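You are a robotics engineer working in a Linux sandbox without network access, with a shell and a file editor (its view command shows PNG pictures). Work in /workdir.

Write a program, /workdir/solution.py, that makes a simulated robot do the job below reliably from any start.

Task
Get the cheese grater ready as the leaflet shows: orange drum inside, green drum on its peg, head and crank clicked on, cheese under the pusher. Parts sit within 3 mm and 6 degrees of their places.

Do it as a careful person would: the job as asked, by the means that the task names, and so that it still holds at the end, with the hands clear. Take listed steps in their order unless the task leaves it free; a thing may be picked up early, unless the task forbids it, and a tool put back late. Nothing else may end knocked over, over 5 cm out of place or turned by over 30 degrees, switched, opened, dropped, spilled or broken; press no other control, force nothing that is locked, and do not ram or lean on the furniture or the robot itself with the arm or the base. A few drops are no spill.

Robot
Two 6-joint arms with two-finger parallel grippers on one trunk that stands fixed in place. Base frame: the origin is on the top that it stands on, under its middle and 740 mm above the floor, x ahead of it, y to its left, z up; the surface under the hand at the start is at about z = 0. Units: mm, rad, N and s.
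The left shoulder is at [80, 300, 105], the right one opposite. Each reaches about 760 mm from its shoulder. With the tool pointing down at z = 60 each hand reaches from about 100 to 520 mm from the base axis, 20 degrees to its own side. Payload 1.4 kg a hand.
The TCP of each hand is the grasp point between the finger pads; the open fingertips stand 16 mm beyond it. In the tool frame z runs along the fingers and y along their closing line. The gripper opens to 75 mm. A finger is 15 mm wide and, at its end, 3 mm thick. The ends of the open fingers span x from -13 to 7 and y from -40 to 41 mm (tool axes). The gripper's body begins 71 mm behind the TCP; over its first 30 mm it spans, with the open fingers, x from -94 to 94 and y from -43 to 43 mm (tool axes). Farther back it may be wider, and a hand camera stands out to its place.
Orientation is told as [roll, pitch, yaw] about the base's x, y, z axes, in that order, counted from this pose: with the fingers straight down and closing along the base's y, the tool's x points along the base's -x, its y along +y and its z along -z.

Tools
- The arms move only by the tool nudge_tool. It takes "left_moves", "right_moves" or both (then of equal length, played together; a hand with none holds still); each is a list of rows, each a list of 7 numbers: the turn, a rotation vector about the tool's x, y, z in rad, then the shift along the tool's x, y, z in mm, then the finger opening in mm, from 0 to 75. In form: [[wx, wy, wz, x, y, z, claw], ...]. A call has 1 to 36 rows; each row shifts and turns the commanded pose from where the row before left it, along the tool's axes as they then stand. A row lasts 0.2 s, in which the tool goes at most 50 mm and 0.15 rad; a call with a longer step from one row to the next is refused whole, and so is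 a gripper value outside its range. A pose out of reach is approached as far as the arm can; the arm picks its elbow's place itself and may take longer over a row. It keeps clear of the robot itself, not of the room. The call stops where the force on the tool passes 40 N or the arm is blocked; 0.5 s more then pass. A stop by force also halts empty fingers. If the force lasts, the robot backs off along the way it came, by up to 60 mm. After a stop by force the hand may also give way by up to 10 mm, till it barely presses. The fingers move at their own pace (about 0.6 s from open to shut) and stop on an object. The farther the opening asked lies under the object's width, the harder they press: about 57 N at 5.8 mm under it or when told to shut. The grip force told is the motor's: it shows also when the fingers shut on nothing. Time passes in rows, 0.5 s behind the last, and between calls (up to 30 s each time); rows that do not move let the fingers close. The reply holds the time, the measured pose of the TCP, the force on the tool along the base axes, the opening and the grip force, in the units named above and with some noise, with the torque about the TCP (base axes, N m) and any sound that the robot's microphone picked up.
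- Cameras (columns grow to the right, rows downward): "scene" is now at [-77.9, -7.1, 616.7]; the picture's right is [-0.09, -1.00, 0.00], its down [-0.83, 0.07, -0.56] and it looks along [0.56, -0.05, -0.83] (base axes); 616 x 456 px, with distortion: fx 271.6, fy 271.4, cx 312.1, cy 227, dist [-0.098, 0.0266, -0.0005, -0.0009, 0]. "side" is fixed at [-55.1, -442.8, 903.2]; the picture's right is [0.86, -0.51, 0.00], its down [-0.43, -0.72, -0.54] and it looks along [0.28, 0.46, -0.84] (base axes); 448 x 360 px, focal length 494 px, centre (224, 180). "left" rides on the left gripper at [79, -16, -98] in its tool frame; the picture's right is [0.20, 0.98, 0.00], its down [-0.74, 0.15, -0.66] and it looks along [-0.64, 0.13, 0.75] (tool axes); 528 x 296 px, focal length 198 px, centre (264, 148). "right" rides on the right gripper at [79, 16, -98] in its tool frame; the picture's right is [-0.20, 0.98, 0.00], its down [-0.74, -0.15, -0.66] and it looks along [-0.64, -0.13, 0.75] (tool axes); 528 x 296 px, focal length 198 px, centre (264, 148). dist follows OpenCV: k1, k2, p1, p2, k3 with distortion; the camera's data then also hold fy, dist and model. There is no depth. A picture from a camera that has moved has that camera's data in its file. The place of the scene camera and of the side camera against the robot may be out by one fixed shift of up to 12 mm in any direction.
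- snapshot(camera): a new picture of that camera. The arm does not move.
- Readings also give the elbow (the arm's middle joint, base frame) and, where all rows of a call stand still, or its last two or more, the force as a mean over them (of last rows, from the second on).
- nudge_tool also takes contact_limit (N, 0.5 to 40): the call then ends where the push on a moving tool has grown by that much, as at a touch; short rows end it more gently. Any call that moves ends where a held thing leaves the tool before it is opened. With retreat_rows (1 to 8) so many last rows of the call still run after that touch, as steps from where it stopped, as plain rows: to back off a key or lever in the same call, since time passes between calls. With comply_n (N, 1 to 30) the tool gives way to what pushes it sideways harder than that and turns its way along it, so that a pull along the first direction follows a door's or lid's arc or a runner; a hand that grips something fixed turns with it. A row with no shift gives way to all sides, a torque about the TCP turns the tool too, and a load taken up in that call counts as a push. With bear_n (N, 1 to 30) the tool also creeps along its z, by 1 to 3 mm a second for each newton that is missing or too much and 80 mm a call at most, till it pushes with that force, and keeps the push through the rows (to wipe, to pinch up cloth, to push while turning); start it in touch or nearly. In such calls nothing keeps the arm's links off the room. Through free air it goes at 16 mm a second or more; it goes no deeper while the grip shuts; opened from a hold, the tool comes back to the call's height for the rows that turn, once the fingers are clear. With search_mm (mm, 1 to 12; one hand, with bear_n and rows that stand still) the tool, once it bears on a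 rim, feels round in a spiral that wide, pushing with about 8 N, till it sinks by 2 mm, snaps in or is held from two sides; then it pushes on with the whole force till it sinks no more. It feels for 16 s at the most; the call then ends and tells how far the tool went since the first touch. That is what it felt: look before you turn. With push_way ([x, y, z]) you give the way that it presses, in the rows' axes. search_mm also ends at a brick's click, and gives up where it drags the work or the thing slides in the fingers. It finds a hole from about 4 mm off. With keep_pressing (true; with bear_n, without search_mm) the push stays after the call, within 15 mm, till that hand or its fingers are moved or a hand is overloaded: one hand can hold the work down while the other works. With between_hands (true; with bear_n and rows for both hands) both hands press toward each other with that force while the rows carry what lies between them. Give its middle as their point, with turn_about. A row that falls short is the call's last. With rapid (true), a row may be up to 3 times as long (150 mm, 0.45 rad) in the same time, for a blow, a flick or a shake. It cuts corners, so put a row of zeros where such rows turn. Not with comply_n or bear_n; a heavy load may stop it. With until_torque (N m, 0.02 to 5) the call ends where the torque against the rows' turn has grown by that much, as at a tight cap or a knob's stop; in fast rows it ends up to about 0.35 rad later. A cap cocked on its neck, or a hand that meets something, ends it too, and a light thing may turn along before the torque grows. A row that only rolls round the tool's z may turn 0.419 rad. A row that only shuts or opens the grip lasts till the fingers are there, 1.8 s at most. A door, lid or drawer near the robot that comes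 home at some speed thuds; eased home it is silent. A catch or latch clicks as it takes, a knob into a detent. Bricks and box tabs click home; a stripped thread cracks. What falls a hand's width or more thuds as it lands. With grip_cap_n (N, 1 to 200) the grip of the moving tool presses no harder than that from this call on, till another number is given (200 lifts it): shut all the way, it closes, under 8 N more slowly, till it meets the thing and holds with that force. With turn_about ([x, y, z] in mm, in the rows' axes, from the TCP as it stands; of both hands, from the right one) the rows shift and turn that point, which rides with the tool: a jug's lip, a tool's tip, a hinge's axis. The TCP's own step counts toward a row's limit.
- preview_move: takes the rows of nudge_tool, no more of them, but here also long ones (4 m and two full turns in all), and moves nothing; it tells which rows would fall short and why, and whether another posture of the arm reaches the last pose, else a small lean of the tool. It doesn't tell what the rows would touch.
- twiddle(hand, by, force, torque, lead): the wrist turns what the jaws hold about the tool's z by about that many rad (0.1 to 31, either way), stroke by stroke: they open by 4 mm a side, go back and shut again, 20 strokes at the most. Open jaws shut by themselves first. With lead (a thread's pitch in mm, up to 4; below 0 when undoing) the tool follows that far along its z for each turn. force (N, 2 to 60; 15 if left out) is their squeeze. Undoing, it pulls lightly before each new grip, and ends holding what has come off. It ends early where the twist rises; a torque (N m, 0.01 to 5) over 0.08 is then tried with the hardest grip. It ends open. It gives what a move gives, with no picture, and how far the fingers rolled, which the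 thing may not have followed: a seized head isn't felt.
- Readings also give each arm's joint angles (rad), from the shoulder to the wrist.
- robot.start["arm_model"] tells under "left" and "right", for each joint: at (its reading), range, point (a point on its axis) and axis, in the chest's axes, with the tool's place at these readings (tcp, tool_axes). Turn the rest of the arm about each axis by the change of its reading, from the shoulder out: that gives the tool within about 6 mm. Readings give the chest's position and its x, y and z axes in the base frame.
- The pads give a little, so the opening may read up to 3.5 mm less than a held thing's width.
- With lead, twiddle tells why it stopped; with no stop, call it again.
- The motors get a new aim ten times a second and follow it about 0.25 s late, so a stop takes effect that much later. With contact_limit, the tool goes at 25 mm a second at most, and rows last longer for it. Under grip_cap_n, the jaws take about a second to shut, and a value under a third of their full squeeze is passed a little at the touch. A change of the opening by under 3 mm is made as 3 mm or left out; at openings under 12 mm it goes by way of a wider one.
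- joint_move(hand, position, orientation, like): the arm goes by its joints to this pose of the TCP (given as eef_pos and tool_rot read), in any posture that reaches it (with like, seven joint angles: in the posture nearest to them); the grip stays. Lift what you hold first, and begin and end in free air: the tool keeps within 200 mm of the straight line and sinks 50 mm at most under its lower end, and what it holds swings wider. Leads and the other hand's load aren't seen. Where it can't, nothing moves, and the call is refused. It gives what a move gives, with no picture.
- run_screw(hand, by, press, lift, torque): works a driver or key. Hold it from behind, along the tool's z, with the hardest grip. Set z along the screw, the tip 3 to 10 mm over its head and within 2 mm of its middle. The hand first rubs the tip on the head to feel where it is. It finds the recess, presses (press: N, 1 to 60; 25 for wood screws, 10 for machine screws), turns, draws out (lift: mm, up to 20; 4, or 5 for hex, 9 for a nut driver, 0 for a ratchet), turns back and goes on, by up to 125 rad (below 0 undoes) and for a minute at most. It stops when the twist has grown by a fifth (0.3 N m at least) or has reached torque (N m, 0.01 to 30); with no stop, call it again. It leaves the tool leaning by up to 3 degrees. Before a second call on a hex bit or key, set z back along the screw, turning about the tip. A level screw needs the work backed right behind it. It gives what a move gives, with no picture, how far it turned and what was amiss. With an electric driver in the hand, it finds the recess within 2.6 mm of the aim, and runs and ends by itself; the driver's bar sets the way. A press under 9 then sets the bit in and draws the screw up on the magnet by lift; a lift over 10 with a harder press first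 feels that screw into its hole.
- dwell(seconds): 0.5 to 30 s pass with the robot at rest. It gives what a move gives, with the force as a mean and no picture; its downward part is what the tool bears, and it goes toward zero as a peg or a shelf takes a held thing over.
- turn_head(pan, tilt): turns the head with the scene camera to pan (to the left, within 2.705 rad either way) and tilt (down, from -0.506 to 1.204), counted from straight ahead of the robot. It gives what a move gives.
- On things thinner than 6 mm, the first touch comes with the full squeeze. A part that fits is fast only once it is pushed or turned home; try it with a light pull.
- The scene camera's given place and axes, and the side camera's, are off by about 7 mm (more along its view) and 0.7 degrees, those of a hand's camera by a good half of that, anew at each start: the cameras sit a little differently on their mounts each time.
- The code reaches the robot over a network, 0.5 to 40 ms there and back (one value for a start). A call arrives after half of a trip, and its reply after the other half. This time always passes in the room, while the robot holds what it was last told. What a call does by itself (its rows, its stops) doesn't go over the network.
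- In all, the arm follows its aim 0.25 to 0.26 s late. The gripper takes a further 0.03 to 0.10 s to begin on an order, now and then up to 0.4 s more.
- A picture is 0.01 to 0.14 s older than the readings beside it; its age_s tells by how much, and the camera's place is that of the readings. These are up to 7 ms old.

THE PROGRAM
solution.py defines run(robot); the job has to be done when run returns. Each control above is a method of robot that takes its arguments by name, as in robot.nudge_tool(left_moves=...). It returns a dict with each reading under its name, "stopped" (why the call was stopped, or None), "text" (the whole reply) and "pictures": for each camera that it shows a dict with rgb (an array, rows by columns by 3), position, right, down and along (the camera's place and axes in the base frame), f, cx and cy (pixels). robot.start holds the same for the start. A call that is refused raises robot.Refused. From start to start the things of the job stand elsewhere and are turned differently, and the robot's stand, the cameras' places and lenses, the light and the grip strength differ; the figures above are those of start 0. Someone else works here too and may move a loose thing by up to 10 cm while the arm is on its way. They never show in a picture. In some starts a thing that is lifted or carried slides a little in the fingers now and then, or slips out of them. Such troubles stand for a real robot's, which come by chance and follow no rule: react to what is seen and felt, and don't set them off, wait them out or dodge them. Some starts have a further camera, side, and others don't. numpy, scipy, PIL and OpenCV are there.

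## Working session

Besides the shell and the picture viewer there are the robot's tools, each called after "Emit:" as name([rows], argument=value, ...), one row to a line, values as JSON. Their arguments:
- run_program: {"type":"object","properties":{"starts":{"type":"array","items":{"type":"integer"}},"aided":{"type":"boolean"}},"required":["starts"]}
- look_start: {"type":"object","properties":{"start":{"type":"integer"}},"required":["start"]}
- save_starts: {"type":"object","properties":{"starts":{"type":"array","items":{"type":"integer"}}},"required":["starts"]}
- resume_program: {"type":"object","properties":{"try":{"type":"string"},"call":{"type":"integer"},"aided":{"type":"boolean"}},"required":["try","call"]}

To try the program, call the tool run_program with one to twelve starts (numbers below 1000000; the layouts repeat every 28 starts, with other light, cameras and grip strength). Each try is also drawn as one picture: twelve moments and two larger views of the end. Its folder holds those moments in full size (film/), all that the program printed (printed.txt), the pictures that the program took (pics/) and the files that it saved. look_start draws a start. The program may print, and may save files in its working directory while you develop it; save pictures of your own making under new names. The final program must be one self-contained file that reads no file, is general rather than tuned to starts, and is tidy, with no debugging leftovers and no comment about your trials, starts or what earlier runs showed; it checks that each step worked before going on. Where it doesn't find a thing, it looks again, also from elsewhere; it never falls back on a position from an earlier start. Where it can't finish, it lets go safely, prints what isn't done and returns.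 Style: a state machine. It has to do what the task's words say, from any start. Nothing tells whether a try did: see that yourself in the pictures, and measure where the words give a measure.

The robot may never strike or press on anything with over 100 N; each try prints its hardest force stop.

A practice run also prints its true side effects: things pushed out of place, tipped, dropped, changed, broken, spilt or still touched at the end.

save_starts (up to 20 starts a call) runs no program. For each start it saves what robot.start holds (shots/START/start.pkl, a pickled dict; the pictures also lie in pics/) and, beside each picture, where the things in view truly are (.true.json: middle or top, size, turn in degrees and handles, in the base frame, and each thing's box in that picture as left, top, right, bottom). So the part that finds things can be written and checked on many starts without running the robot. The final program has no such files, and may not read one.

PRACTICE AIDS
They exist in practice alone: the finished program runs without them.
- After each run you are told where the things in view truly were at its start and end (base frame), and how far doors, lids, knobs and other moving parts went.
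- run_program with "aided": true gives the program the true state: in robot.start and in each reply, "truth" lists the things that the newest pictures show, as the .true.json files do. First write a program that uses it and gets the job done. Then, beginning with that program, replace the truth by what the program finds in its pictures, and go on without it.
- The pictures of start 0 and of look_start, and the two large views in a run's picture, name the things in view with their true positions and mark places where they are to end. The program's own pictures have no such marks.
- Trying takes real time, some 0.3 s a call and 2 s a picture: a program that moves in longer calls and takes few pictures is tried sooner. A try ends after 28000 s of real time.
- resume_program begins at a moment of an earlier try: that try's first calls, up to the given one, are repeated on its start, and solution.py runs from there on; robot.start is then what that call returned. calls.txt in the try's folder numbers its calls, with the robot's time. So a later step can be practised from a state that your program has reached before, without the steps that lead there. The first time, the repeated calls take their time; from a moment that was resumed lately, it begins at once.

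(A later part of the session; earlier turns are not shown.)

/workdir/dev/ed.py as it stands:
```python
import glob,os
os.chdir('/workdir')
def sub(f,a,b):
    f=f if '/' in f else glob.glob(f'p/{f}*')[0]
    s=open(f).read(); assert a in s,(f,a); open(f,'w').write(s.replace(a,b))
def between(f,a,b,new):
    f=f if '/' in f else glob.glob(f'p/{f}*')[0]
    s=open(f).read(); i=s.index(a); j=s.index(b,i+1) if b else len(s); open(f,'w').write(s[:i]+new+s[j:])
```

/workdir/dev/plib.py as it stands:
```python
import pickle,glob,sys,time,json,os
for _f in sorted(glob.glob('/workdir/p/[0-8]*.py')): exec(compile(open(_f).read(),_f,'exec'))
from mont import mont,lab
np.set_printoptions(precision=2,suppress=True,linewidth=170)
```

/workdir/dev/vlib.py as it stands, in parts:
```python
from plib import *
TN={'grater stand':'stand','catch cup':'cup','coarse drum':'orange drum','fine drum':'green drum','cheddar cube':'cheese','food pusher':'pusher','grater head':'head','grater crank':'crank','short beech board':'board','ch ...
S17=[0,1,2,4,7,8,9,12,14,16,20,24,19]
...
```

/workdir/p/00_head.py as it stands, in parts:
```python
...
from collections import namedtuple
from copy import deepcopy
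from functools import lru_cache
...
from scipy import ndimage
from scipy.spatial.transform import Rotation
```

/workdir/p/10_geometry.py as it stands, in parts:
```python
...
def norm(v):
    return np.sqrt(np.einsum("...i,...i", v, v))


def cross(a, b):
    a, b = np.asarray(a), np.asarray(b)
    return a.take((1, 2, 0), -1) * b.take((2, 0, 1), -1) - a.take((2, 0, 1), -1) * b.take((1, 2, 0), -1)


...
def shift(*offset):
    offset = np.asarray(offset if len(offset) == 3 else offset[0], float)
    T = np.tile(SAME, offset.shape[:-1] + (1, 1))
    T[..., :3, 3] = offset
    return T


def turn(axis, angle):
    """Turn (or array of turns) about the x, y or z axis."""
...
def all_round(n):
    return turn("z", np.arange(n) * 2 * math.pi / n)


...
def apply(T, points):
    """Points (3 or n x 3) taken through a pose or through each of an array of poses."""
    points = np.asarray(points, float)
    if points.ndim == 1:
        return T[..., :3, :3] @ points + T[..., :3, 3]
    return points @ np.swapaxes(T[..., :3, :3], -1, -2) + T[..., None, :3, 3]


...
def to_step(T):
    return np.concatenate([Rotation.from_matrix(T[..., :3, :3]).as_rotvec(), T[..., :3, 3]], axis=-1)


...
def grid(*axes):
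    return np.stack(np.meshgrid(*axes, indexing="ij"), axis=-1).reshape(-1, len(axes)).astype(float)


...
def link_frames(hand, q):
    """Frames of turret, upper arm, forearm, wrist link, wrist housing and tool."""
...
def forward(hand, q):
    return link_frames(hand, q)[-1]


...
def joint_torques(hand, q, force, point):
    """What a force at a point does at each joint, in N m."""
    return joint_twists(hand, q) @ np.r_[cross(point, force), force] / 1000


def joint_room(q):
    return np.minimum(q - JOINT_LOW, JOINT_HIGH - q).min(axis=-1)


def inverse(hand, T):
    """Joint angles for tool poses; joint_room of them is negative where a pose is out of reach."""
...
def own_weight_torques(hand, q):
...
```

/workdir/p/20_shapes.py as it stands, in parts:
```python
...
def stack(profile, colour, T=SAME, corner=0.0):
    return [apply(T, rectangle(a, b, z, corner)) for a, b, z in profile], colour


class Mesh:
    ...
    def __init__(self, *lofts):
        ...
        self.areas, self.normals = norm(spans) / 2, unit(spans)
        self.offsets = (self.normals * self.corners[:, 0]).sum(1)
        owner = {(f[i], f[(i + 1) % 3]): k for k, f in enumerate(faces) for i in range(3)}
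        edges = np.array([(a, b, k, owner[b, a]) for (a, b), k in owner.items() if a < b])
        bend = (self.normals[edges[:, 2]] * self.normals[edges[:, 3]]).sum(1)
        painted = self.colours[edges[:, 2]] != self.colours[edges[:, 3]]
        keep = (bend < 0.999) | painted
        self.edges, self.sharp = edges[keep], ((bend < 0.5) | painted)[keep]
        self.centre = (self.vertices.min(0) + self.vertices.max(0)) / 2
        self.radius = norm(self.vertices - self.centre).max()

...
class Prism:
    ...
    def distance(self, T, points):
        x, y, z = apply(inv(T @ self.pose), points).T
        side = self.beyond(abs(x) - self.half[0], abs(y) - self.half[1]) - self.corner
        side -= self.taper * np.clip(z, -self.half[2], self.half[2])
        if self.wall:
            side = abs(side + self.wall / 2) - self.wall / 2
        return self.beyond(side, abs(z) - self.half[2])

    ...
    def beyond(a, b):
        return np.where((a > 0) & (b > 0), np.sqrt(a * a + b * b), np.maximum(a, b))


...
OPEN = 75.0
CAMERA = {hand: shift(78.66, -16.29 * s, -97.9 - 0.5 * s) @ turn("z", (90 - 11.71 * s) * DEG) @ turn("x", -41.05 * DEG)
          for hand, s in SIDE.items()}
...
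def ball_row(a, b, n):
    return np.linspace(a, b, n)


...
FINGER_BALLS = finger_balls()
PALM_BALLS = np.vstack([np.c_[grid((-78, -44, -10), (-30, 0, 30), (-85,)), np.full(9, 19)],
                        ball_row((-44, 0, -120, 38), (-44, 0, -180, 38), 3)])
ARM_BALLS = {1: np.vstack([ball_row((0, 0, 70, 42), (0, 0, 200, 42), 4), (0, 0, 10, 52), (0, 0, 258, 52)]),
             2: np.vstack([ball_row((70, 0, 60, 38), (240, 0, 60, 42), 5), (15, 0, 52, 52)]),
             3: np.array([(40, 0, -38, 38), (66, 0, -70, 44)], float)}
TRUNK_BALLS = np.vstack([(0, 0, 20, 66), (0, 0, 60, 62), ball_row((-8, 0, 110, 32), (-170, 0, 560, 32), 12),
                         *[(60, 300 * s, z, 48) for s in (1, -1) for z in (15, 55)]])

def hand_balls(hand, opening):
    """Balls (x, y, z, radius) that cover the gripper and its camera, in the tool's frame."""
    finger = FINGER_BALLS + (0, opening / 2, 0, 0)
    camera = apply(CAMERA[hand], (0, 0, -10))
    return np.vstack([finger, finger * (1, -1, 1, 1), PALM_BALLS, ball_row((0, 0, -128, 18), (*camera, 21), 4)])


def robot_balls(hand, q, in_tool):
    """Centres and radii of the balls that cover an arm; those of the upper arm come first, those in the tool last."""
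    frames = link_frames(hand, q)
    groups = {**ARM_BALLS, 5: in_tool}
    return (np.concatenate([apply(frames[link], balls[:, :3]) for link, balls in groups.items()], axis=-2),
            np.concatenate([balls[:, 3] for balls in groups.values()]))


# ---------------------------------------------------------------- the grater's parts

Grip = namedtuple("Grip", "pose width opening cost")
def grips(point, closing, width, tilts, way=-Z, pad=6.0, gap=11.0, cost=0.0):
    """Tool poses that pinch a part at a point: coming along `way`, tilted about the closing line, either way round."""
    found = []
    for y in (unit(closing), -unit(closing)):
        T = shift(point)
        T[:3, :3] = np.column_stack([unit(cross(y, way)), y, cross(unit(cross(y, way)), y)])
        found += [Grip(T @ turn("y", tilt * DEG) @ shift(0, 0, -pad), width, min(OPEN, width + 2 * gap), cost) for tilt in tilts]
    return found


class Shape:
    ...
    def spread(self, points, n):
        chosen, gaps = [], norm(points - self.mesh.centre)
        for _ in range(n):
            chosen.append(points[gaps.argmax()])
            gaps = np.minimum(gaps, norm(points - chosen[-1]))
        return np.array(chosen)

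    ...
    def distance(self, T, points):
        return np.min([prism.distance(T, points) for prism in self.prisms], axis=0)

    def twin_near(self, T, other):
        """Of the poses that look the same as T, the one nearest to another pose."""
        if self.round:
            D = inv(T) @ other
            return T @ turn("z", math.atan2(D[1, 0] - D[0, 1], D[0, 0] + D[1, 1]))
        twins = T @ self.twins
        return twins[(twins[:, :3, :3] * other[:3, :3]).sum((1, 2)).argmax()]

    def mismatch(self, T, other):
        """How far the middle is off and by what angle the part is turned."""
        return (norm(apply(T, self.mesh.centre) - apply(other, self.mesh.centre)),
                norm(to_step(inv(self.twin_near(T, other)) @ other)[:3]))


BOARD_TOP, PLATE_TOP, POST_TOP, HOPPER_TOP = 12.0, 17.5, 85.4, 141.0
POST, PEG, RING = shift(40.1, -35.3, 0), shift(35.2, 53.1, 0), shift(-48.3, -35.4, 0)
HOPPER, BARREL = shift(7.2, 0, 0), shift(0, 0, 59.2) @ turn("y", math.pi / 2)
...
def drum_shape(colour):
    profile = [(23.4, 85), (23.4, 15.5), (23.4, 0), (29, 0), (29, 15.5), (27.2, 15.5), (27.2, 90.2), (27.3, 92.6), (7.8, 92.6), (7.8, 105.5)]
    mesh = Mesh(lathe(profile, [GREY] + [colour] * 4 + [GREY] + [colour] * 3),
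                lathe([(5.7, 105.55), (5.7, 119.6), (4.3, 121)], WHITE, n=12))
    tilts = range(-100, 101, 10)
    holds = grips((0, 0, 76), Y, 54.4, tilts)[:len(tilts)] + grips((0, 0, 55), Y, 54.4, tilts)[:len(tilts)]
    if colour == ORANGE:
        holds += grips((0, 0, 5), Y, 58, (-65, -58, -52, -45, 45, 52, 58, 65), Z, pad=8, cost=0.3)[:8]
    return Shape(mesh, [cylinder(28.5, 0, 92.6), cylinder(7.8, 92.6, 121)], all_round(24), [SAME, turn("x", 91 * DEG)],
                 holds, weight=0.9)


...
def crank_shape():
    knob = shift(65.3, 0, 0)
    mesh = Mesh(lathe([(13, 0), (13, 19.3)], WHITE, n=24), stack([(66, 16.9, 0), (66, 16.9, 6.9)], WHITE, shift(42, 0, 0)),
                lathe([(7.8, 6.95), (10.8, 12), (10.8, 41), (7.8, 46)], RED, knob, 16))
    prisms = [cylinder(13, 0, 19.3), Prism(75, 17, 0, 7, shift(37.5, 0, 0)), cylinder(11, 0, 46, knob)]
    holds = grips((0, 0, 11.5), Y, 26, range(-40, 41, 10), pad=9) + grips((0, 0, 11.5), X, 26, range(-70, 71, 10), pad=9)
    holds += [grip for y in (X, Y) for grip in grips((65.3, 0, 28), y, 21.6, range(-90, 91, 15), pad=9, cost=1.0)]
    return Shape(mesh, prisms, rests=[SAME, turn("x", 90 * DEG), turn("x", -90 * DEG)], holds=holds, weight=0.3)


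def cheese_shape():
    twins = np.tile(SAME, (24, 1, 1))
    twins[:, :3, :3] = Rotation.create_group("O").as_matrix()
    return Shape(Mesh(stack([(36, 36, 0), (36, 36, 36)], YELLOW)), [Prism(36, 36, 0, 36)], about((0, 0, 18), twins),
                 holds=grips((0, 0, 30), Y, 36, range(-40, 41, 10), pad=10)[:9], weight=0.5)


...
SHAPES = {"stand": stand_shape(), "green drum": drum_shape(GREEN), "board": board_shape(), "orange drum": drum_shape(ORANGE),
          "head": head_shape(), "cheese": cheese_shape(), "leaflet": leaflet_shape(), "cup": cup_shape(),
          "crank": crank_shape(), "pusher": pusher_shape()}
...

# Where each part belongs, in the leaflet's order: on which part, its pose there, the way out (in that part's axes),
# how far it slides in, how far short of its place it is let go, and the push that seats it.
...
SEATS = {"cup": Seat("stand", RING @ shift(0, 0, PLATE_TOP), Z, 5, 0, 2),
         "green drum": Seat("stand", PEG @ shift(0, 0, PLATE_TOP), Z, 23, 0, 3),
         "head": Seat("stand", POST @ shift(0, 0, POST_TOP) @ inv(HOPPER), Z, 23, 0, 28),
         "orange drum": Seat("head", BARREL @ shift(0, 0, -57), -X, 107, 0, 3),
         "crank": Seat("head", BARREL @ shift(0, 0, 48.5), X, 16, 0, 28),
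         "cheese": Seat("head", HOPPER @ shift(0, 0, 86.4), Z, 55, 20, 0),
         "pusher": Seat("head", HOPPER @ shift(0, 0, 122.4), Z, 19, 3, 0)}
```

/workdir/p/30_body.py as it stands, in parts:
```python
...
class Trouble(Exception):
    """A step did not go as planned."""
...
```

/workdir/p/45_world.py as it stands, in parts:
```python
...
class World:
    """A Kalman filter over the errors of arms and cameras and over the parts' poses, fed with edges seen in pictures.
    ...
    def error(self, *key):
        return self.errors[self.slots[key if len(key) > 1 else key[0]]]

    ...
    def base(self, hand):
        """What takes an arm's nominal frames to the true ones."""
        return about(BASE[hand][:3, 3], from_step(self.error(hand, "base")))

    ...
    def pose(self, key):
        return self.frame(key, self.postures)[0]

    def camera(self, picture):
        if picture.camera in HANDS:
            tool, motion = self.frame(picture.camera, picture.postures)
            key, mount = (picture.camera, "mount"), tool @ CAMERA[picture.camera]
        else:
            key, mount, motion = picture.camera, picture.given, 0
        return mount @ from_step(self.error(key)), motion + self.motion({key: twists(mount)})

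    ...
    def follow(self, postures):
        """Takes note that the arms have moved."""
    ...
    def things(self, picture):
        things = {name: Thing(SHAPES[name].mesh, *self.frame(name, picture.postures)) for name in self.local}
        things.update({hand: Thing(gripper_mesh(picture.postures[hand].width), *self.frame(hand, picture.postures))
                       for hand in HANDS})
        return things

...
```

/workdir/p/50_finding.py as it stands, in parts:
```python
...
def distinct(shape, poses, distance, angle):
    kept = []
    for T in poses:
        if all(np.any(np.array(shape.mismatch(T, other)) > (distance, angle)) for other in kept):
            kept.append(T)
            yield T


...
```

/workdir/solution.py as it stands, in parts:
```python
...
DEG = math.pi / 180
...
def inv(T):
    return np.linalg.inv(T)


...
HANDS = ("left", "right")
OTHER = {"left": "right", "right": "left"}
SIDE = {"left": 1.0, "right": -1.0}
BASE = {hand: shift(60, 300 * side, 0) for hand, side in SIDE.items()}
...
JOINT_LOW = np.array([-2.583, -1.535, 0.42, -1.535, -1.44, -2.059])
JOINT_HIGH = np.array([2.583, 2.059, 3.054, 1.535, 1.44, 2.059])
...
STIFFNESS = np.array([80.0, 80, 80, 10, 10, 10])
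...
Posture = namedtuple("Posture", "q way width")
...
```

```bash
cd /workdir/dev && python3 - <<'E'
from ed import *
between('20','def hand_balls','# ---------------------------------------------------------------- the grater','''def hand_balls(hand, opening):
    """Balls (x, y, z, radius) that cover the gripper and its camera, in the tool's frame, for one or many openings."""
    camera = ball_row((0, 0, -128, 18), (*apply(CAMERA[hand], (0, 0, -10)), 21), 4)
    balls = np.vstack([FINGER_BALLS, FINGER_BALLS * (1, -1, 1, 1), PALM_BALLS, camera])
    sides = np.repeat([0.5, -0.5, 0], [len(FINGER_BALLS), len(FINGER_BALLS), len(PALM_BALLS) + len(camera)])
    return balls + np.multiply.outer(opening, np.outer(sides, (0, 1, 0, 0)))


def robot_balls(hand, q, in_tool):
    """Centres and radii of the balls that cover an arm; those of the upper arm come first, those in the tool last."""
    frames = link_frames(hand, q)
    groups = {**ARM_BALLS, 5: in_tool}
    return (np.concatenate([apply(frames[link], balls[..., :3]) for link, balls in groups.items()], axis=-2),
            np.concatenate([balls[(0,) * (balls.ndim - 2)][:, 3] for balls in groups.values()]))


''')
sub('20','holds=grips((0, 0, 30), Y, 36, range(-40, 41, 10), pad=10)[:9]','holds=grips((0, 0, 31), Y, 36, range(-60, 61, 10), pad=10)[:13]')
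sub('20','Z, 55, 20, 0)','Z, 55, 34, 0)')
E
cat > ../p/60_space.py <<'E'
# ---------------------------------------------------------------- free space and routes

MIRROR = {hand: np.array([s, 1, 1, 1, s, s]) for hand, s in SIDE.items()}
PARKED = np.array([-0.1, -0.67, 1.7, 1.42, 0.12, -0.82])
OVERVIEWS = np.array([(0.14, 0.3, 1.28, 1.42, -0.6, 1.9), (-1.04, -0.3, 1.69, 1.42, -0.21, 0.91),
                      (-1.18, -0.33, 1.67, 1.42, 0.63, -1.89), (-0.43, -0.18, 0.99, 1.33, -0.14, -1.65),
                      (-0.42, 0.33, 0.81, 1.09, -0.5, -1.9), (-0.38, -0.7, 2.02, 1.42, 0.66, -1.9), PARKED])
TALLEST_PART, NEAREST_WALLS = 160.0, np.array([660.0, 430])
JOINT_LEVERS = np.array([400, 450, 400, 220, 170, 90])


def ball_gaps(points, balls):
    """Distance from each point to the nearest of some balls."""
    points, centres = np.float32(points), np.float32(balls[..., :3])
    squares = norm(points)[..., None] ** 2 + norm(centres)[..., None, :] ** 2 - 2 * points @ np.swapaxes(centres, -1, -2)
    return (np.sqrt(np.maximum(squares, 0)) - np.float32(balls[..., None, :, 3])).min(-1)


def part_balls(name, T):
    return np.c_[apply(T, SHAPES[name].points), np.full(len(SHAPES[name].points), 2)]


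class Space:
    """One arm's true kinematics and all that is in its way; `other` is the posture of the other arm, if not the present."""

    def __init__(self, world, hand, other=None):
        self.hand, self.base, self.zero = hand, world.base(hand), world.error(hand, "zero").copy()
        self.things = {name: world.pose(name) for name in world.local if world.carrier(name) != hand}
        self.floor, self.walls = (0, world.walls - 12) if self.things else (TALLEST_PART, NEAREST_WALLS)
        self.load = np.vstack([np.zeros((0, 4)), *[part_balls(name, inv(world.pose(hand)) @ world.pose(name))
                                                   for name in world.local if world.carrier(name) == hand]])
        self.balls = TRUNK_BALLS
        self.avoid_other(world, world.postures[OTHER[hand]].q if other is None else other)

    def avoid_other(self, world, q):
        hand = OTHER[self.hand]
        centres, radii = robot_balls(hand, q + world.error(hand, "zero"), hand_balls(hand, world.postures[hand].width))
        self.balls = np.vstack([self.balls, np.c_[apply(world.base(hand), centres), radii]])

    def but(self, **things):
        """The same space with some things elsewhere, or gone where the pose is None."""
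        space = copy(self)
        space.things = {name: T for name, T in {**self.things, **things}.items() if T is not None}
        return space

    def joints(self, tools):
        return inverse(self.hand, inv(self.base) @ tools) - self.zero

    def tool(self, q):
        return self.base @ forward(self.hand, q + self.zero)

    def gaps(self, points, radii, close=()):
        """Room around balls. Things that may come close, and the table with its board, seem several times as far."""
        flat, radii = points.reshape(-1, 3), np.broadcast_to(radii, points.shape[:-1]).ravel()
        gaps = np.minimum((flat[:, 2] - self.floor - radii) * (4 if "board" in close else 1), (self.walls - flat[:, :2]).min(1) - radii)
        for name, T in self.things.items():
            shape = SHAPES[name]
            near = np.flatnonzero((abs(apply(inv(T), flat) - shape.mesh.centre) - shape.mesh.half).max(1) - radii < 60)
            gaps[near] = np.minimum(gaps[near], (shape.distance(T, flat[near]) - radii[near]) * (4 if name in close else 1))
        return gaps.reshape(points.shape[:-1])

    def clearance(self, q, opening, close=(), loaded=False):
        """Least room around the arm for each row of joint angles."""
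        in_tool = hand_balls(self.hand, opening)
        centres, radii = robot_balls(self.hand, q + self.zero, np.vstack([in_tool, self.load]) if loaded else in_tool)
        centres = apply(self.base, centres)
        upper, tool = len(ARM_BALLS[1]), sum(map(len, ARM_BALLS.values()))
        own = np.dstack([centres[:, :upper + 3], np.broadcast_to(radii[:upper + 3], (len(q), upper + 3))])
        return np.min([self.gaps(centres[:, 2:], radii[2:], close).min(1),
                       (ball_gaps(centres[:, upper - 1:], self.balls) - radii[upper - 1:]).min(1),
                       (ball_gaps(centres[:, tool:], own) - radii[tool:]).min(1)], axis=0)

    def route(self, start, goal, opening):
        """Corners of a way for the arm and its load that keeps well clear of things, except where its ends do not."""
        rng = np.random.default_rng(0)
        ends = self.clearance(np.array([start, goal]), opening, loaded=True)

        def toll(a, b):
            q = np.linspace(a, b, int(norm((a - b) * JOINT_LEVERS) / 12) + 3)
            room = self.clearance(q, opening, loaded=True)
            needed = np.min([end - 2 + 0.15 * norm((q - place) * JOINT_LEVERS) for end, place in zip(ends, (start, goal))], axis=0)
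            return np.inf if (room < np.minimum(needed, 20)).any() else np.maximum(50 - room, 0).sum() * 0.8

        for count in (60, 400):
            nodes = start + rng.uniform(-0.2, 1.2, (count, 1)).clip(0, 1) * (goal - start)
            nodes += rng.uniform(0.1, 1, (count, 1)) * (rng.normal(size=(count, 6)) * 90 / JOINT_LEVERS + (0, -0.35, -0.25, 0, 0, 0))
            raised = self.joints(shift(grid([0], [0], (40, 90)))[:, None] @ self.tool(np.array([start, goal]))).reshape(-1, 6)
            nodes = np.clip(np.vstack([raised, PARKED * MIRROR[self.hand], nodes]), JOINT_LOW + 0.06, JOINT_HIGH - 0.06)
            nodes = np.vstack([start, goal, nodes[self.clearance(nodes, opening, loaded=True) > 12]])
            corners = cheapest_way(nodes, norm((nodes[:, None] - nodes) * JOINT_LEVERS) + 120, toll)
            if corners is not None:
                return corners
        raise Trouble(f"no free way for the {self.hand} arm")


def cheapest_way(nodes, costs, toll):
    """The nodes that lead from the first to the second. A leg's toll is asked only once the leg lies on the best way."""
    asked, best = np.zeros(costs.shape, bool), (np.inf, None)
    for attempt in range(250):
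        total, before = dijkstra(costs, indices=0, return_predecessors=True)
        if total[1] >= best[0] or (attempt > 40 and best[1] is not None):
            break
        way = [1]
        while way[0] != 0:
            way.insert(0, before[way[0]])
        for a, b in zip(way, way[1:]):
            if not asked[a, b]:
                asked[a, b] = asked[b, a] = True
                costs[a, b] = costs[b, a] = costs[a, b] + toll(nodes[a], nodes[b])
        best = min(best, (costs[way[:-1], way[1:]].sum(), nodes[way[1:]]), key=lambda option: option[0])
    return best[1]


E
cat > ../p/65_plans.py <<'E'
# ---------------------------------------------------------------- choosing hands, grips and resting places

STAND_OFF, LIFT, LEAD_IN, REGRASP_COST = 60.0, 45.0, 25.0, 3.0
BACK = shift(0, 0, -STAND_OFF)

# One pick and place: the part's poses at both ends are the twins that go with the grip.
Move = namedtuple("Move", "name hand grip source target seated cost")


def shortfall(value, least, ample):
    """0 from ample upward, rising to 1 at the least that will do, and endless below that."""
    return np.where(value < least, np.inf, np.clip((ample - value) / (ample - least), 0, 1) ** 2)


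def place_of(world, name):
    return world.pose(SEATS[name].host) @ SEATS[name].pose


def way_out(name, T):
    """The direction in which a part at pose T leaves its seat."""
    return (T @ inv(SEATS[name].pose))[:3, :3] @ SEATS[name].out


def grip_costs(space, name, poses, seated=False, thorough=True):
    """For each pose of a part and each grip, the cost of taking or leaving it there, and the twin that is best for that."""
    shape, seat = SHAPES[name], SEATS[name]
    tools = poses[:, None, None] @ shape.twins[:, None] @ np.array([grip.pose for grip in shape.grips])
    costs = np.full(tools.shape[:3], np.inf)
    out = way_out(name, poses[0]) if seated else Z
    tools = shift(out * seat.short * seated) @ tools
    index = np.nonzero((tools[..., 2, 2] < 0.2) & (joint_room(space.joints(tools)) > 0.04))
    tools, openings = tools[index], np.array([grip.opening for grip in shape.grips])[index[2]]
    travel = seat.depth + LEAD_IN - seat.short if seated else LIFT
    q = space.joints(np.stack([tools, tools @ shift(0, 0, -STAND_OFF / 3), tools @ BACK,
                               shift(out * travel / 2) @ tools, shift(out * travel) @ tools]))
    cost = 3 * shortfall(joint_room(q).min(0), 0.04, 0.25) + 2 * shortfall(q[..., 2].min(0), 0, 1.0)
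    cost += np.array([grip.cost for grip in shape.grips])[index[2]] + 0.15 * abs(q[0, :, 5])
    balls = hand_balls(space.hand, openings)
    cost += shortfall((apply(tools, balls[..., :3])[..., 2] - balls[..., 3]).min(1), 0, 1)
    fit = np.flatnonzero(cost < np.inf)
    if thorough and len(fit):
        space = space.but(**{name: shift(out * seat.short * seated) @ poses[0]})
        room = np.min([space.clearance(each[fit], openings[fit], ("board", name, seated and seat.host)) for each in q], axis=0)
        cost[fit] += 6 * shortfall(room, 4, 28)
        for k in fit if seated and seat.push > 10 else ():
            pressing = q[0, k] + joint_torques(space.hand, q[0, k], -out * seat.push, tools[k, :3, 3]) / STIFFNESS
            cost[k] += 3 * shortfall(joint_room(pressing), 0.02, 0.2) + 2 * norm(pressing - q[0, k])
    costs[index] = cost
    return costs.min(1), costs.argmin(1)


def resting_places(space, name, keep_clear):
    """Poses in which a part could be put down, on the roomiest flat spots that the arms reach well."""
    shape, board = SHAPES[name], space.things["board"]
    spots = grid(np.arange(170, 501, 15), np.arange(-480, 481, 15), [0])
    edge = SHAPES["board"].prisms[0].beyond(*(abs(apply(inv(board), spots)) - SHAPES["board"].mesh.half).T[:2])
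    spots[:, 2] = BOARD_TOP * (edge < 0)
    others = space.but(**{name: None, "board": None})
    taken = np.vstack([part_balls(other, T) for other, T in others.things.items()] + [TRUNK_BALLS, *keep_clear]) * (1, 1, 0, 1)
    room = np.minimum(ball_gaps(spots * (1, 1, 0), taken), (space.walls - 60 - spots[:, :2]).min(1)) - shape.mesh.radius
    reach = np.array([norm(spots - base[:3, 3]) for base in BASE.values()])
    costs = shortfall(room, 8, 90) + shortfall(abs(edge), 0.8 * shape.mesh.radius, 100) / 10 + abs(reach - 370).min(0) / 300
    places = []
    for k in range(10):
        best = (costs + (k % 2) * reach.max(0) / 200).argmin()
        if costs[best] < np.inf:
            places += [shift(spots[best]) @ T for rest in shape.rests for T in distinct(shape, all_round(12) @ rest, 5, 0.01)]
            costs[norm(spots - spots[best]) < 70] = np.inf
    return np.array(places).reshape(-1, 4, 4)


def in_seat(world, name):
    """Whether a part sticks in its seat, all the way or not."""
    T = place_of(world, name)
    offset, angle = apply(world.pose(name) - T, SHAPES[name].mesh.centre), SHAPES[name].mismatch(world.pose(name), T)[1]
    return norm(cross(offset, way_out(name, T))) < 9 and norm(offset) < SEATS[name].depth and angle < 0.25


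def plan_move(world, name, keep_clear=(), shunned=()):
    """The first move of the cheapest chain that brings a part to its seat or, if given, out of some balls' way."""
    shape = SHAPES[name]
    spaces = [Space(world, hand, PARKED * MIRROR[OTHER[hand]]) for hand in HANDS]
    stuck, seat = in_seat(world, name), place_of(world, name)
    source = shape.twin_near(world.pose(name), seat)
    poses = np.vstack([[source, seat], resting_places(spaces[0], name, keep_clear)])

    def rate(rows, **how):
        rated = [grip_costs(space, name, poses[rows], **how) for space in spaces]
        costs[rows], twins[rows] = (np.hstack(both) for both in zip(*rated))

    costs, twins = np.full((len(poses), 2 * len(shape.grips)), np.inf), np.zeros((len(poses), 2 * len(shape.grips)), int)
    rate([0], seated=stuck)
    rate([1], seated=True)
    for hand, grip in shunned:
        alike = [norm(to_step(inv(grip.pose) @ each.pose) / spread(0.3, 15)) < 1 for each in shape.grips]
        costs[0].reshape(2, -1)[HANDS.index(hand), alike] += 1.5
    if keep_clear or (costs[0] + costs[1]).min() > costs[0].min() + costs[1].min() + REGRASP_COST:
        for rows in np.array_split(np.arange(2, len(poses)), 10):
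            rate(rows, thorough=False)
    goals, rated = np.where(np.arange(len(poses)) > 1 if keep_clear else np.arange(len(poses)) == 1, 0, np.inf), {0, 1}
    while True:
        chain, total = cheapest_chain(costs, goals)
        if total == np.inf:
            raise Trouble(f"no way to grip and place the {name}")
        fresh = {row for _, row in chain} - rated
        if not fresh:
            break
        for row in fresh:
            rate([row])
        rated |= fresh
    column, row = chain[0]
    hand, grip = divmod(column, len(shape.grips))
    ends = [poses[end] @ shape.twins[twins[end, column]] for end in (0, row)]
    return Move(name, HANDS[hand], shape.grips[grip], *ends, row == 1, total)


def cheapest_chain(costs, goals):
    """Grips (columns) and poses (rows) that lead from the first row to a goal in at most three moves, and their cost."""
    layers = [goals]
    for _ in range(2):
        onward = (costs + (costs + layers[-1][:, None]).min(0)).min(1) + REGRASP_COST
        layers.append(np.minimum(goals, np.r_[np.inf, np.inf, onward[2:]]))
    chain, totals, row = [], [], 0
    while layers and (not chain or goals[row] > 0):
        options = costs[row] + costs + layers.pop()[:, None]
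        row, column = np.unravel_index(options.argmin(), options.shape)
        chain.append((column, row))
        totals.append(options.min())
    return chain, totals[0]


E
python3 - <<'E'
from ed import *
sub('00','from copy import deepcopy','from copy import copy, deepcopy')
sub('00','from scipy.spatial','from scipy.sparse.csgraph import dijkstra\nfrom scipy.spatial')
sub('20','''        self.centre = (self.vertices.min(0) + self.vertices.max(0)) / 2
''','''        self.half = np.ptp(self.vertices, axis=0) / 2
        self.centre = self.vertices.min(0) + self.half
''')
sub('20','np.vstack([ball_row((0, 0, 70, 42), (0, 0, 200, 42), 4), (0, 0, 10, 52), (0, 0, 258, 52)])','np.vstack([(0, 0, 10, 52), ball_row((0, 0, 70, 42), (0, 0, 200, 42), 4), (0, 0, 258, 52)])')
sub('45','''    def camera(self''','''    def carrier(self, name):
        """The hand that carries a part, if any."""
        return self.carrier(self.parent[name]) if name in self.local else name

    def camera(self''')
sub('20','min(OPEN, width + 2 * gap), cost) for tilt in tilts]','min(OPEN, width + 2 * gap),\n                       cost + 0.4 * (tilt / 90) ** 2) for tilt in tilts]')
E
cat >> vlib.py <<'E'
def parked(w): w.follow({h:Posture(PARKED*MIRROR[h],np.zeros(6),75.,own_weight_torques(h,PARKED*MIRROR[h])) for h in HANDS}); return w
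def gtxt(g): return f'w{g.width:.0f} at{apply(g.pose,(0,0,6)).round().astype(int).tolist()} z{g.pose[:3,2].round(2).tolist()}'
E
cat > t2.py <<'E'
from vlib import *
w=parked(World([])); w.walls=np.array([720.,440]); w.put('board',shift(320,-100,0)@turn('z',-90*DEG),spread(0,1)); w.put('leaflet',shift(600,-50,0)@turn('z',-90*DEG),spread(0,1))
sp={h:Space(w,h,PARKED*MIRROR[OTHER[h]]) for h in HANDS}
def f(x,y,a,v=False):
    th={'stand':shift(x,y,12)@turn('z',a*DEG)}; r=[]
    for n,s in SEATS.items():
        T=th[s.host]@s.pose; c={h:grip_costs(sp[h].but(**th),n,T[None],True) for h in HANDS}; th[n]=T
        h='left' if n in('cup','head','orange drum','pusher') else 'right'; r.append(c[h][0].min())
        if v:
            for h in HANDS:
                k=c[h][0].argmin(); g=SHAPES[n].grips[k]; tool=T@SHAPES[n].twins[c[h][1][0,k]]@g.pose; print(n,h,c[h][0].min().round(1),(c[h][0]<9).sum(),gtxt(g),sp[h].joints(tool),tool[:3,2],tool[:3,0])
    return r
t0=time.time(); f(290,-40,-90,True); print(time.time()-t0)
for x in (250,290,330):
  for y in (-100,-40,20):
    print(x,y,*[np.array(f(x,y,a)).round(1) for a in (-110,-90,-70)])
E
OMP_NUM_THREADS=1 python3 t2.py
```

```text
cup left 0.0 8 w3 at[41, 0, 45] z[-0.14, -0.26, -0.96] [-0.78  0.22  1.77  0.9  -0.16  0.04] [ 0.08 -0.28 -0.96] [-0.71  0.66 -0.26]
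cup right 0.0 8 w3 at[41, 0, 45] z[-0.14, 0.26, -0.96] [ 0.81  0.26  1.71  0.91  0.15 -0.07] [ 0.08  0.28 -0.96] [-0.71 -0.66 -0.26]
green drum left 0.1 20 w54 at[0, 0, 55] z[0.5, 0.0, -0.87] [-0.9   0.46  1.45  0.72 -0.08 -0.12] [ 0.25 -0.43 -0.87] [-0.43  0.75 -0.5 ]
green drum right 0.0 30 w54 at[0, 0, 55] z[0.34, 0.0, -0.94] [0.66 0.2  1.75 0.85 0.05 0.12] [ 0.24  0.24 -0.94] [-0.66 -0.66 -0.34]
head left 0.9 7 w45 at[10, 0, 117] z[0.64, 0.0, -0.77] [-0.99  0.23  1.29  1.01 -0.37 -0.46] [ 0.   -0.64 -0.77] [-0.    0.77 -0.64]
head right 1.1 8 w45 at[4, 0, 118] z[-0.87, 0.0, -0.5] [ 0.45 -0.35  1.99  0.87  0.9   0.8 ] [-0.    0.87 -0.5 ] [ 0.   -0.5  -0.87]
orange drum left 0.6 4 w58 at[-1, 0, 4] z[0.71, 0.0, 0.71] [-0.76  0.09  1.72  0.86 -0.7  -0.52] [-0.18 -0.71 -0.68] [-0.18  0.71 -0.68]
orange drum right inf 0 w54 at[0, 0, 76] z[0.98, 0.0, 0.17] [ 0.77  0.07  1.6   1.61 -0.11 -2.35] [ 0.   -0.17 -0.98] [-0.    0.98 -0.17]
crank left inf 0 w26 at[-2, 0, 14] z[0.64, 0.0, -0.77] [-1.25  1.31  0.24  2.44  0.24 -0.22] [-0.    0.77 -0.64] [-0.    0.64  0.77]
crank right 1.6 7 w22 at[64, 0, 31] z[0.5, 0.0, -0.87] [-0.12 -0.01  2.5   0.86  1.03 -1.34] [-0.    0.87 -0.5 ] [-0.    0.5   0.87]
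cheese left 0.2 10 w36 at[-3, 0, 34] z[0.77, 0.0, -0.64] [-0.94  0.07  1.56  0.75 -0.48 -0.43] [ 0.   -0.77 -0.64] [-0.    0.64 -0.77]
cheese right inf 0 w36 at[-3, 0, 33] z[0.87, 0.0, -0.5] [ 1.06  1.27  1.25  2.78 -0.44 -0.26] [ 0.   -0.87  0.5 ] [-0.    0.5   0.87]
pusher left 0.2 12 w46 at[2, 0, 58] z[0.87, 0.0, -0.5] [-0.9   0.01  1.5   0.7  -0.57 -0.36] [ 0.   -0.87 -0.5 ] [-0.    0.5  -0.87]
pusher right inf 0 w46 at[2, 0, 59] z[0.98, 0.0, 0.17] [ 1.1   1.24  0.24 -2.86 -0.46  3.07] [ 0.   -0.98  0.17] [ 0.   -0.17 -0.98]
0.5226633548736572
250 -100 [0.  0.  1.  0.6 inf 2.1 0.3] [0.  0.  1.  0.5 6.9 inf 0.2] [0.  0.  1.1 0.6 inf 1.8 0.2]
250 -40 [0.  0.  1.  0.6 inf 0.2 0.3] [0.  0.  0.9 0.6 2.2 2.9 0.2] [0.  0.  0.9 0.5 3.8 0.5 0.1]
250 20 [0.  0.  1.  0.7 2.7 0.1 0.4] [0.  0.  0.8 0.6 1.8 0.2 0.2] [0.  0.  0.8 1.3 1.9 0.5 0.1]
290 -100 [0.  0.  1.1 0.6 4.3 0.7 0.3] [0.  0.  1.1 0.6 3.8 inf 0.2] [0.  0.  1.1 0.5 inf 0.4 0.2]
290 -40 [0.  0.  1.  0.7 2.6 0.2 0.3] [0.  0.  0.9 0.6 1.6 inf 0.2] [0.  0.  0.9 0.5 3.9 0.5 0.2]
290 20 [0.  0.  1.  0.7 2.  0.1 0.3] [0.  0.  0.8 0.6 1.8 0.2 0.2] [0.  0.  0.8 0.5 2.1 0.5 0.2]
330 -100 [0.  0.  1.1 0.7 1.6 0.3 0.3] [0.  0.  1.1 0.6 3.  0.6 0.3] [0.  0.  1.1 0.5 inf 0.4 0.2]
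330 -40 [0.  0.  1.  0.7 1.8 0.2 0.3] [0.  0.  1.  0.6 1.5 1.  0.2] [0.  0.  0.9 0.5 4.7 0.4 0.2]
330 20 [0.  0.  0.8 0.7 1.9 0.2 0.3] [0.  0.  0.9 0.6 1.8 0.3 0.3] [0.  0.  0.9 0.5 2.7 0.5 0.2]
```

```bash
cd /workdir/dev && python3 - <<'E'
from ed import *
between('20','# Where each part belongs',None,'''# Where each part belongs, in the leaflet's order: on which part, its pose there, the way out (in that part's axes), its
# own point that goes in first, how far it slides in, how far short of its place it is let go, the push that seats it,
# and how well it has to be aimed.
Seat = namedtuple("Seat", "host pose out tip depth short push slack")
SEATS = {"cup": Seat("stand", RING @ shift(0, 0, PLATE_TOP), Z, (0, 0, 0), 5, 0, 2, 1.0),
         "green drum": Seat("stand", PEG @ shift(0, 0, PLATE_TOP), Z, (0, 0, 0), 23, 0, 3, 1.5),
         "head": Seat("stand", POST @ shift(0, 0, POST_TOP) @ inv(HOPPER), Z, (7.2, 0, 0), 23, 0, 28, 0.7),
         "orange drum": Seat("head", BARREL @ shift(0, 0, -57), -X, (0, 0, 92.6), 79, 0, 3, 1.0),
         "crank": Seat("head", BARREL @ shift(0, 0, 48.5), X, (0, 0, 0), 16, 0, 28, 0.7),
         "cheese": Seat("head", HOPPER @ shift(0, 0, 86.4), Z, (0, 0, 0), 55, 34, 0, 1.0),
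         "pusher": Seat("head", HOPPER @ shift(0, 0, 122.4), Z, (0, 0, 0), 19, 3, 0, 0.7)}


''')
between('65','        for k in fit if seated','    costs[index]','''        for k in fit if push > 10 else ():
            tip = apply(poses[0], seat.tip)
            give = joint_torques(space.hand, q[0, k], -out * push, tip) / STIFFNESS
            cost[k] += 3 * shortfall(joint_room(q[0, k] + give), 0.02, 0.2) + 2 * norm(give)
            cost[k] += shortfall(-norm(cross(tools[k, :3, 3] - tip, out)), -25, -10)
''')
sub('65','seated=False, thorough=True):','seated=False, push=0.0, thorough=True):')
sub('65','rate([1], seated=True)','rate([1], seated=True, push=SEATS[name].push)')
sub('dev/t2.py','T[None],True)','T[None],True,28 if n=="orange drum" else s.push)')
sub('dev/t2.py','for y in (-100,-40,20)','for y in (-80,-40,0,40)')
sub('dev/t2.py','(-110,-90,-70)','(-105,-90,-75)')
sub('dev/t2.py','        if v:','        if v and n in("crank","orange drum"):')
sub('dev/t2.py','np.array(f(x,y,a))','np.array(f(x,y,a)[2:6])')
E
OMP_NUM_THREADS=1 python3 t2.py
```

```text
orange drum left 1.5 4 w58 at[-1, 0, 4] z[0.71, 0.0, 0.71] [-0.76  0.09  1.72  0.86 -0.7  -0.52] [-0.18 -0.71 -0.68] [-0.18  0.71 -0.68]
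orange drum right inf 0 w54 at[0, 0, 76] z[0.98, 0.0, 0.17] [ 0.77  0.07  1.6   1.61 -0.11 -2.35] [ 0.   -0.17 -0.98] [-0.    0.98 -0.17]
crank left inf 0 w26 at[-2, 0, 14] z[0.64, 0.0, -0.77] [-1.25  1.31  0.24  2.44  0.24 -0.22] [-0.    0.77 -0.64] [-0.    0.64  0.77]
crank right 4.9 1 w26 at[-2, 0, 14] z[0.64, 0.0, -0.77] [ 0.3  -0.34  2.08  1.07  0.83  1.12] [-0.    0.77 -0.64] [ 0.   -0.64 -0.77]
0.6560728549957275
250 -80 [1.  1.5 inf 1. ] [0.9 1.4 inf inf] [0.9 1.3 inf inf]
250 -40 [0.9 1.6 6.6 0.2] [0.9 1.4 inf 2.9] [0.9 1.2 inf 2.9]
250 0 [1.  1.6 2.8 0.2] [0.8 1.5 2.4 0.3] [0.9 1.3 inf 1.6]
250 40 [1.  1.4 2.1 0.1] [0.8 1.6 2.2 0.2] [0.8 1.7 2.6 1.1]
290 -80 [1.  1.6 4.1 0.5] [1.1 1.4 inf inf] [1.1 1.2 inf 0.5]
290 -40 [1.  1.5 2.2 0.2] [0.9 1.5 4.9 inf] [0.9 1.2 inf 0.5]
290 0 [1.  1.4 2.1 0.2] [0.8 1.5 2.4 0.3] [0.9 1.4 inf 0.5]
290 40 [1.  1.3 2.  0.1] [0.8 1.6 2.2 0.2] [0.8 1.5 3.  0.5]
330 -80 [1.1 1.6 2.9 0.3] [1.1 1.5 inf 0.7] [1.1 1.2 inf 0.4]
330 -40 [1.  1.5 2.2 0.2] [1.  1.5 4.1 1. ] [1.  1.3 inf 0.5]
330 0 [1.  1.4 2.1 0.2] [0.9 1.6 2.3 0.3] [0.9 1.4 inf 0.5]
330 40 [0.9 1.3 2.  0.2] [1.  1.5 2.2 0.2] [0.8 1.5 3.8 0.5]
```

```bash
cd /workdir/dev && python3 - <<'E'
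from ed import *
between('20','    holds = grips((0, 0, 11.5), Y','    holds +=','''    holds = [grip for T in all_round(12)[:6] for grip in grips((0, 0, 11.5), T[:3, 1], 26, range(-48, 49, 12), pad=9)]
''')
sub('dev/t2.py','(-80,-40,0,40)','(-160,-120,-80,-40,0,40)')
sub('dev/t2.py','(-105,-90,-75)','(-120,-105,-90,-75)')
sub('dev/t2.py','[2:6]','[3:6]')
E
OMP_NUM_THREADS=1 python3 t2.py
```

```text
orange drum left 1.5 4 w58 at[-1, 0, 4] z[0.71, 0.0, 0.71] [-0.76  0.09  1.72  0.86 -0.7  -0.52] [-0.18 -0.71 -0.68] [-0.18  0.71 -0.68]
orange drum right inf 0 w54 at[0, 0, 76] z[0.98, 0.0, 0.17] [ 0.77  0.07  1.6   1.61 -0.11 -2.35] [ 0.   -0.17 -0.98] [-0.    0.98 -0.17]
crank left inf 0 w26 at[-2, 0, 14] z[0.74, 0.0, -0.67] [-1.24  1.26  0.24  2.35  0.21 -0.26] [-0.    0.67 -0.74] [-0.    0.74  0.67]
crank right 2.2 8 w26 at[-1, -1, 14] z[0.35, 0.2, -0.91] [-0.06 -0.37  2.6   0.54  1.18 -1.43] [ 0.2   0.91 -0.35] [-0.46  0.41  0.79]
0.6552596092224121
250 -160 [1.5 inf inf] [1.5 inf inf] [1.2 inf inf] [1.4 inf inf]
250 -120 [1.5 inf 0.4] [1.5 2.9 inf] [1.3 inf inf] [1.3 inf inf]
250 -80 [1.4 inf 0.1] [1.5 3.3 1. ] [1.4 3.2 inf] [1.3 inf inf]
250 -40 [1.4 4.1 0.1] [1.6 2.9 0.2] [1.4 2.6 2.9] [1.2 2.8 2.9]
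250 0 [1.3 2.4 0.1] [1.6 2.9 0.2] [1.5 2.3 0.3] [1.3 2.3 1.6]
250 40 [1.3 2.1 0.1] [1.4 2.1 0.1] [1.6 2.1 0.2] [1.7 2.1 1.1]
290 -160 [1.5 3.3 inf] [1.6 inf inf] [1.4 inf inf] [1.3 inf 0.4]
290 -120 [1.4 3.9 0.2] [1.6 2.8 inf] [1.4 inf inf] [1.3 inf 0.4]
290 -80 [1.4 5.2 0.2] [1.6 2.6 0.5] [1.4 2.8 inf] [1.2 4.3 0.5]
290 -40 [1.4 2.7 0.1] [1.5 2.3 0.2] [1.5 2.2 inf] [1.2 2.5 0.5]
290 0 [1.3 2.2 0.1] [1.4 2.  0.2] [1.5 2.3 0.3] [1.4 2.3 0.5]
290 40 [1.3 2.1 0.1] [1.3 2.  0.1] [1.6 2.3 0.2] [1.5 2.1 0.5]
330 -160 [1.4 2.8 2.8] [1.6 3.2 inf] [1.5 inf 0.5] [1.3 inf 0.4]
330 -120 [1.4 2.4 0.2] [1.6 2.6 inf] [1.5 3.1 0.5] [1.2 inf 0.4]
330 -80 [1.4 2.7 0.2] [1.6 2.1 0.3] [1.5 2.3 0.7] [1.2 3.  0.4]
330 -40 [1.3 2.2 0.2] [1.5 2.3 0.2] [1.5 2.1 1. ] [1.3 2.5 0.5]
330 0 [1.3 2.1 0.1] [1.4 2.  0.2] [1.6 2.1 0.3] [1.4 2.3 0.5]
330 40 [1.3 2.1 0.1] [1.3 2.  0.2] [1.5 2.3 0.2] [1.5 2.1 0.5]
```

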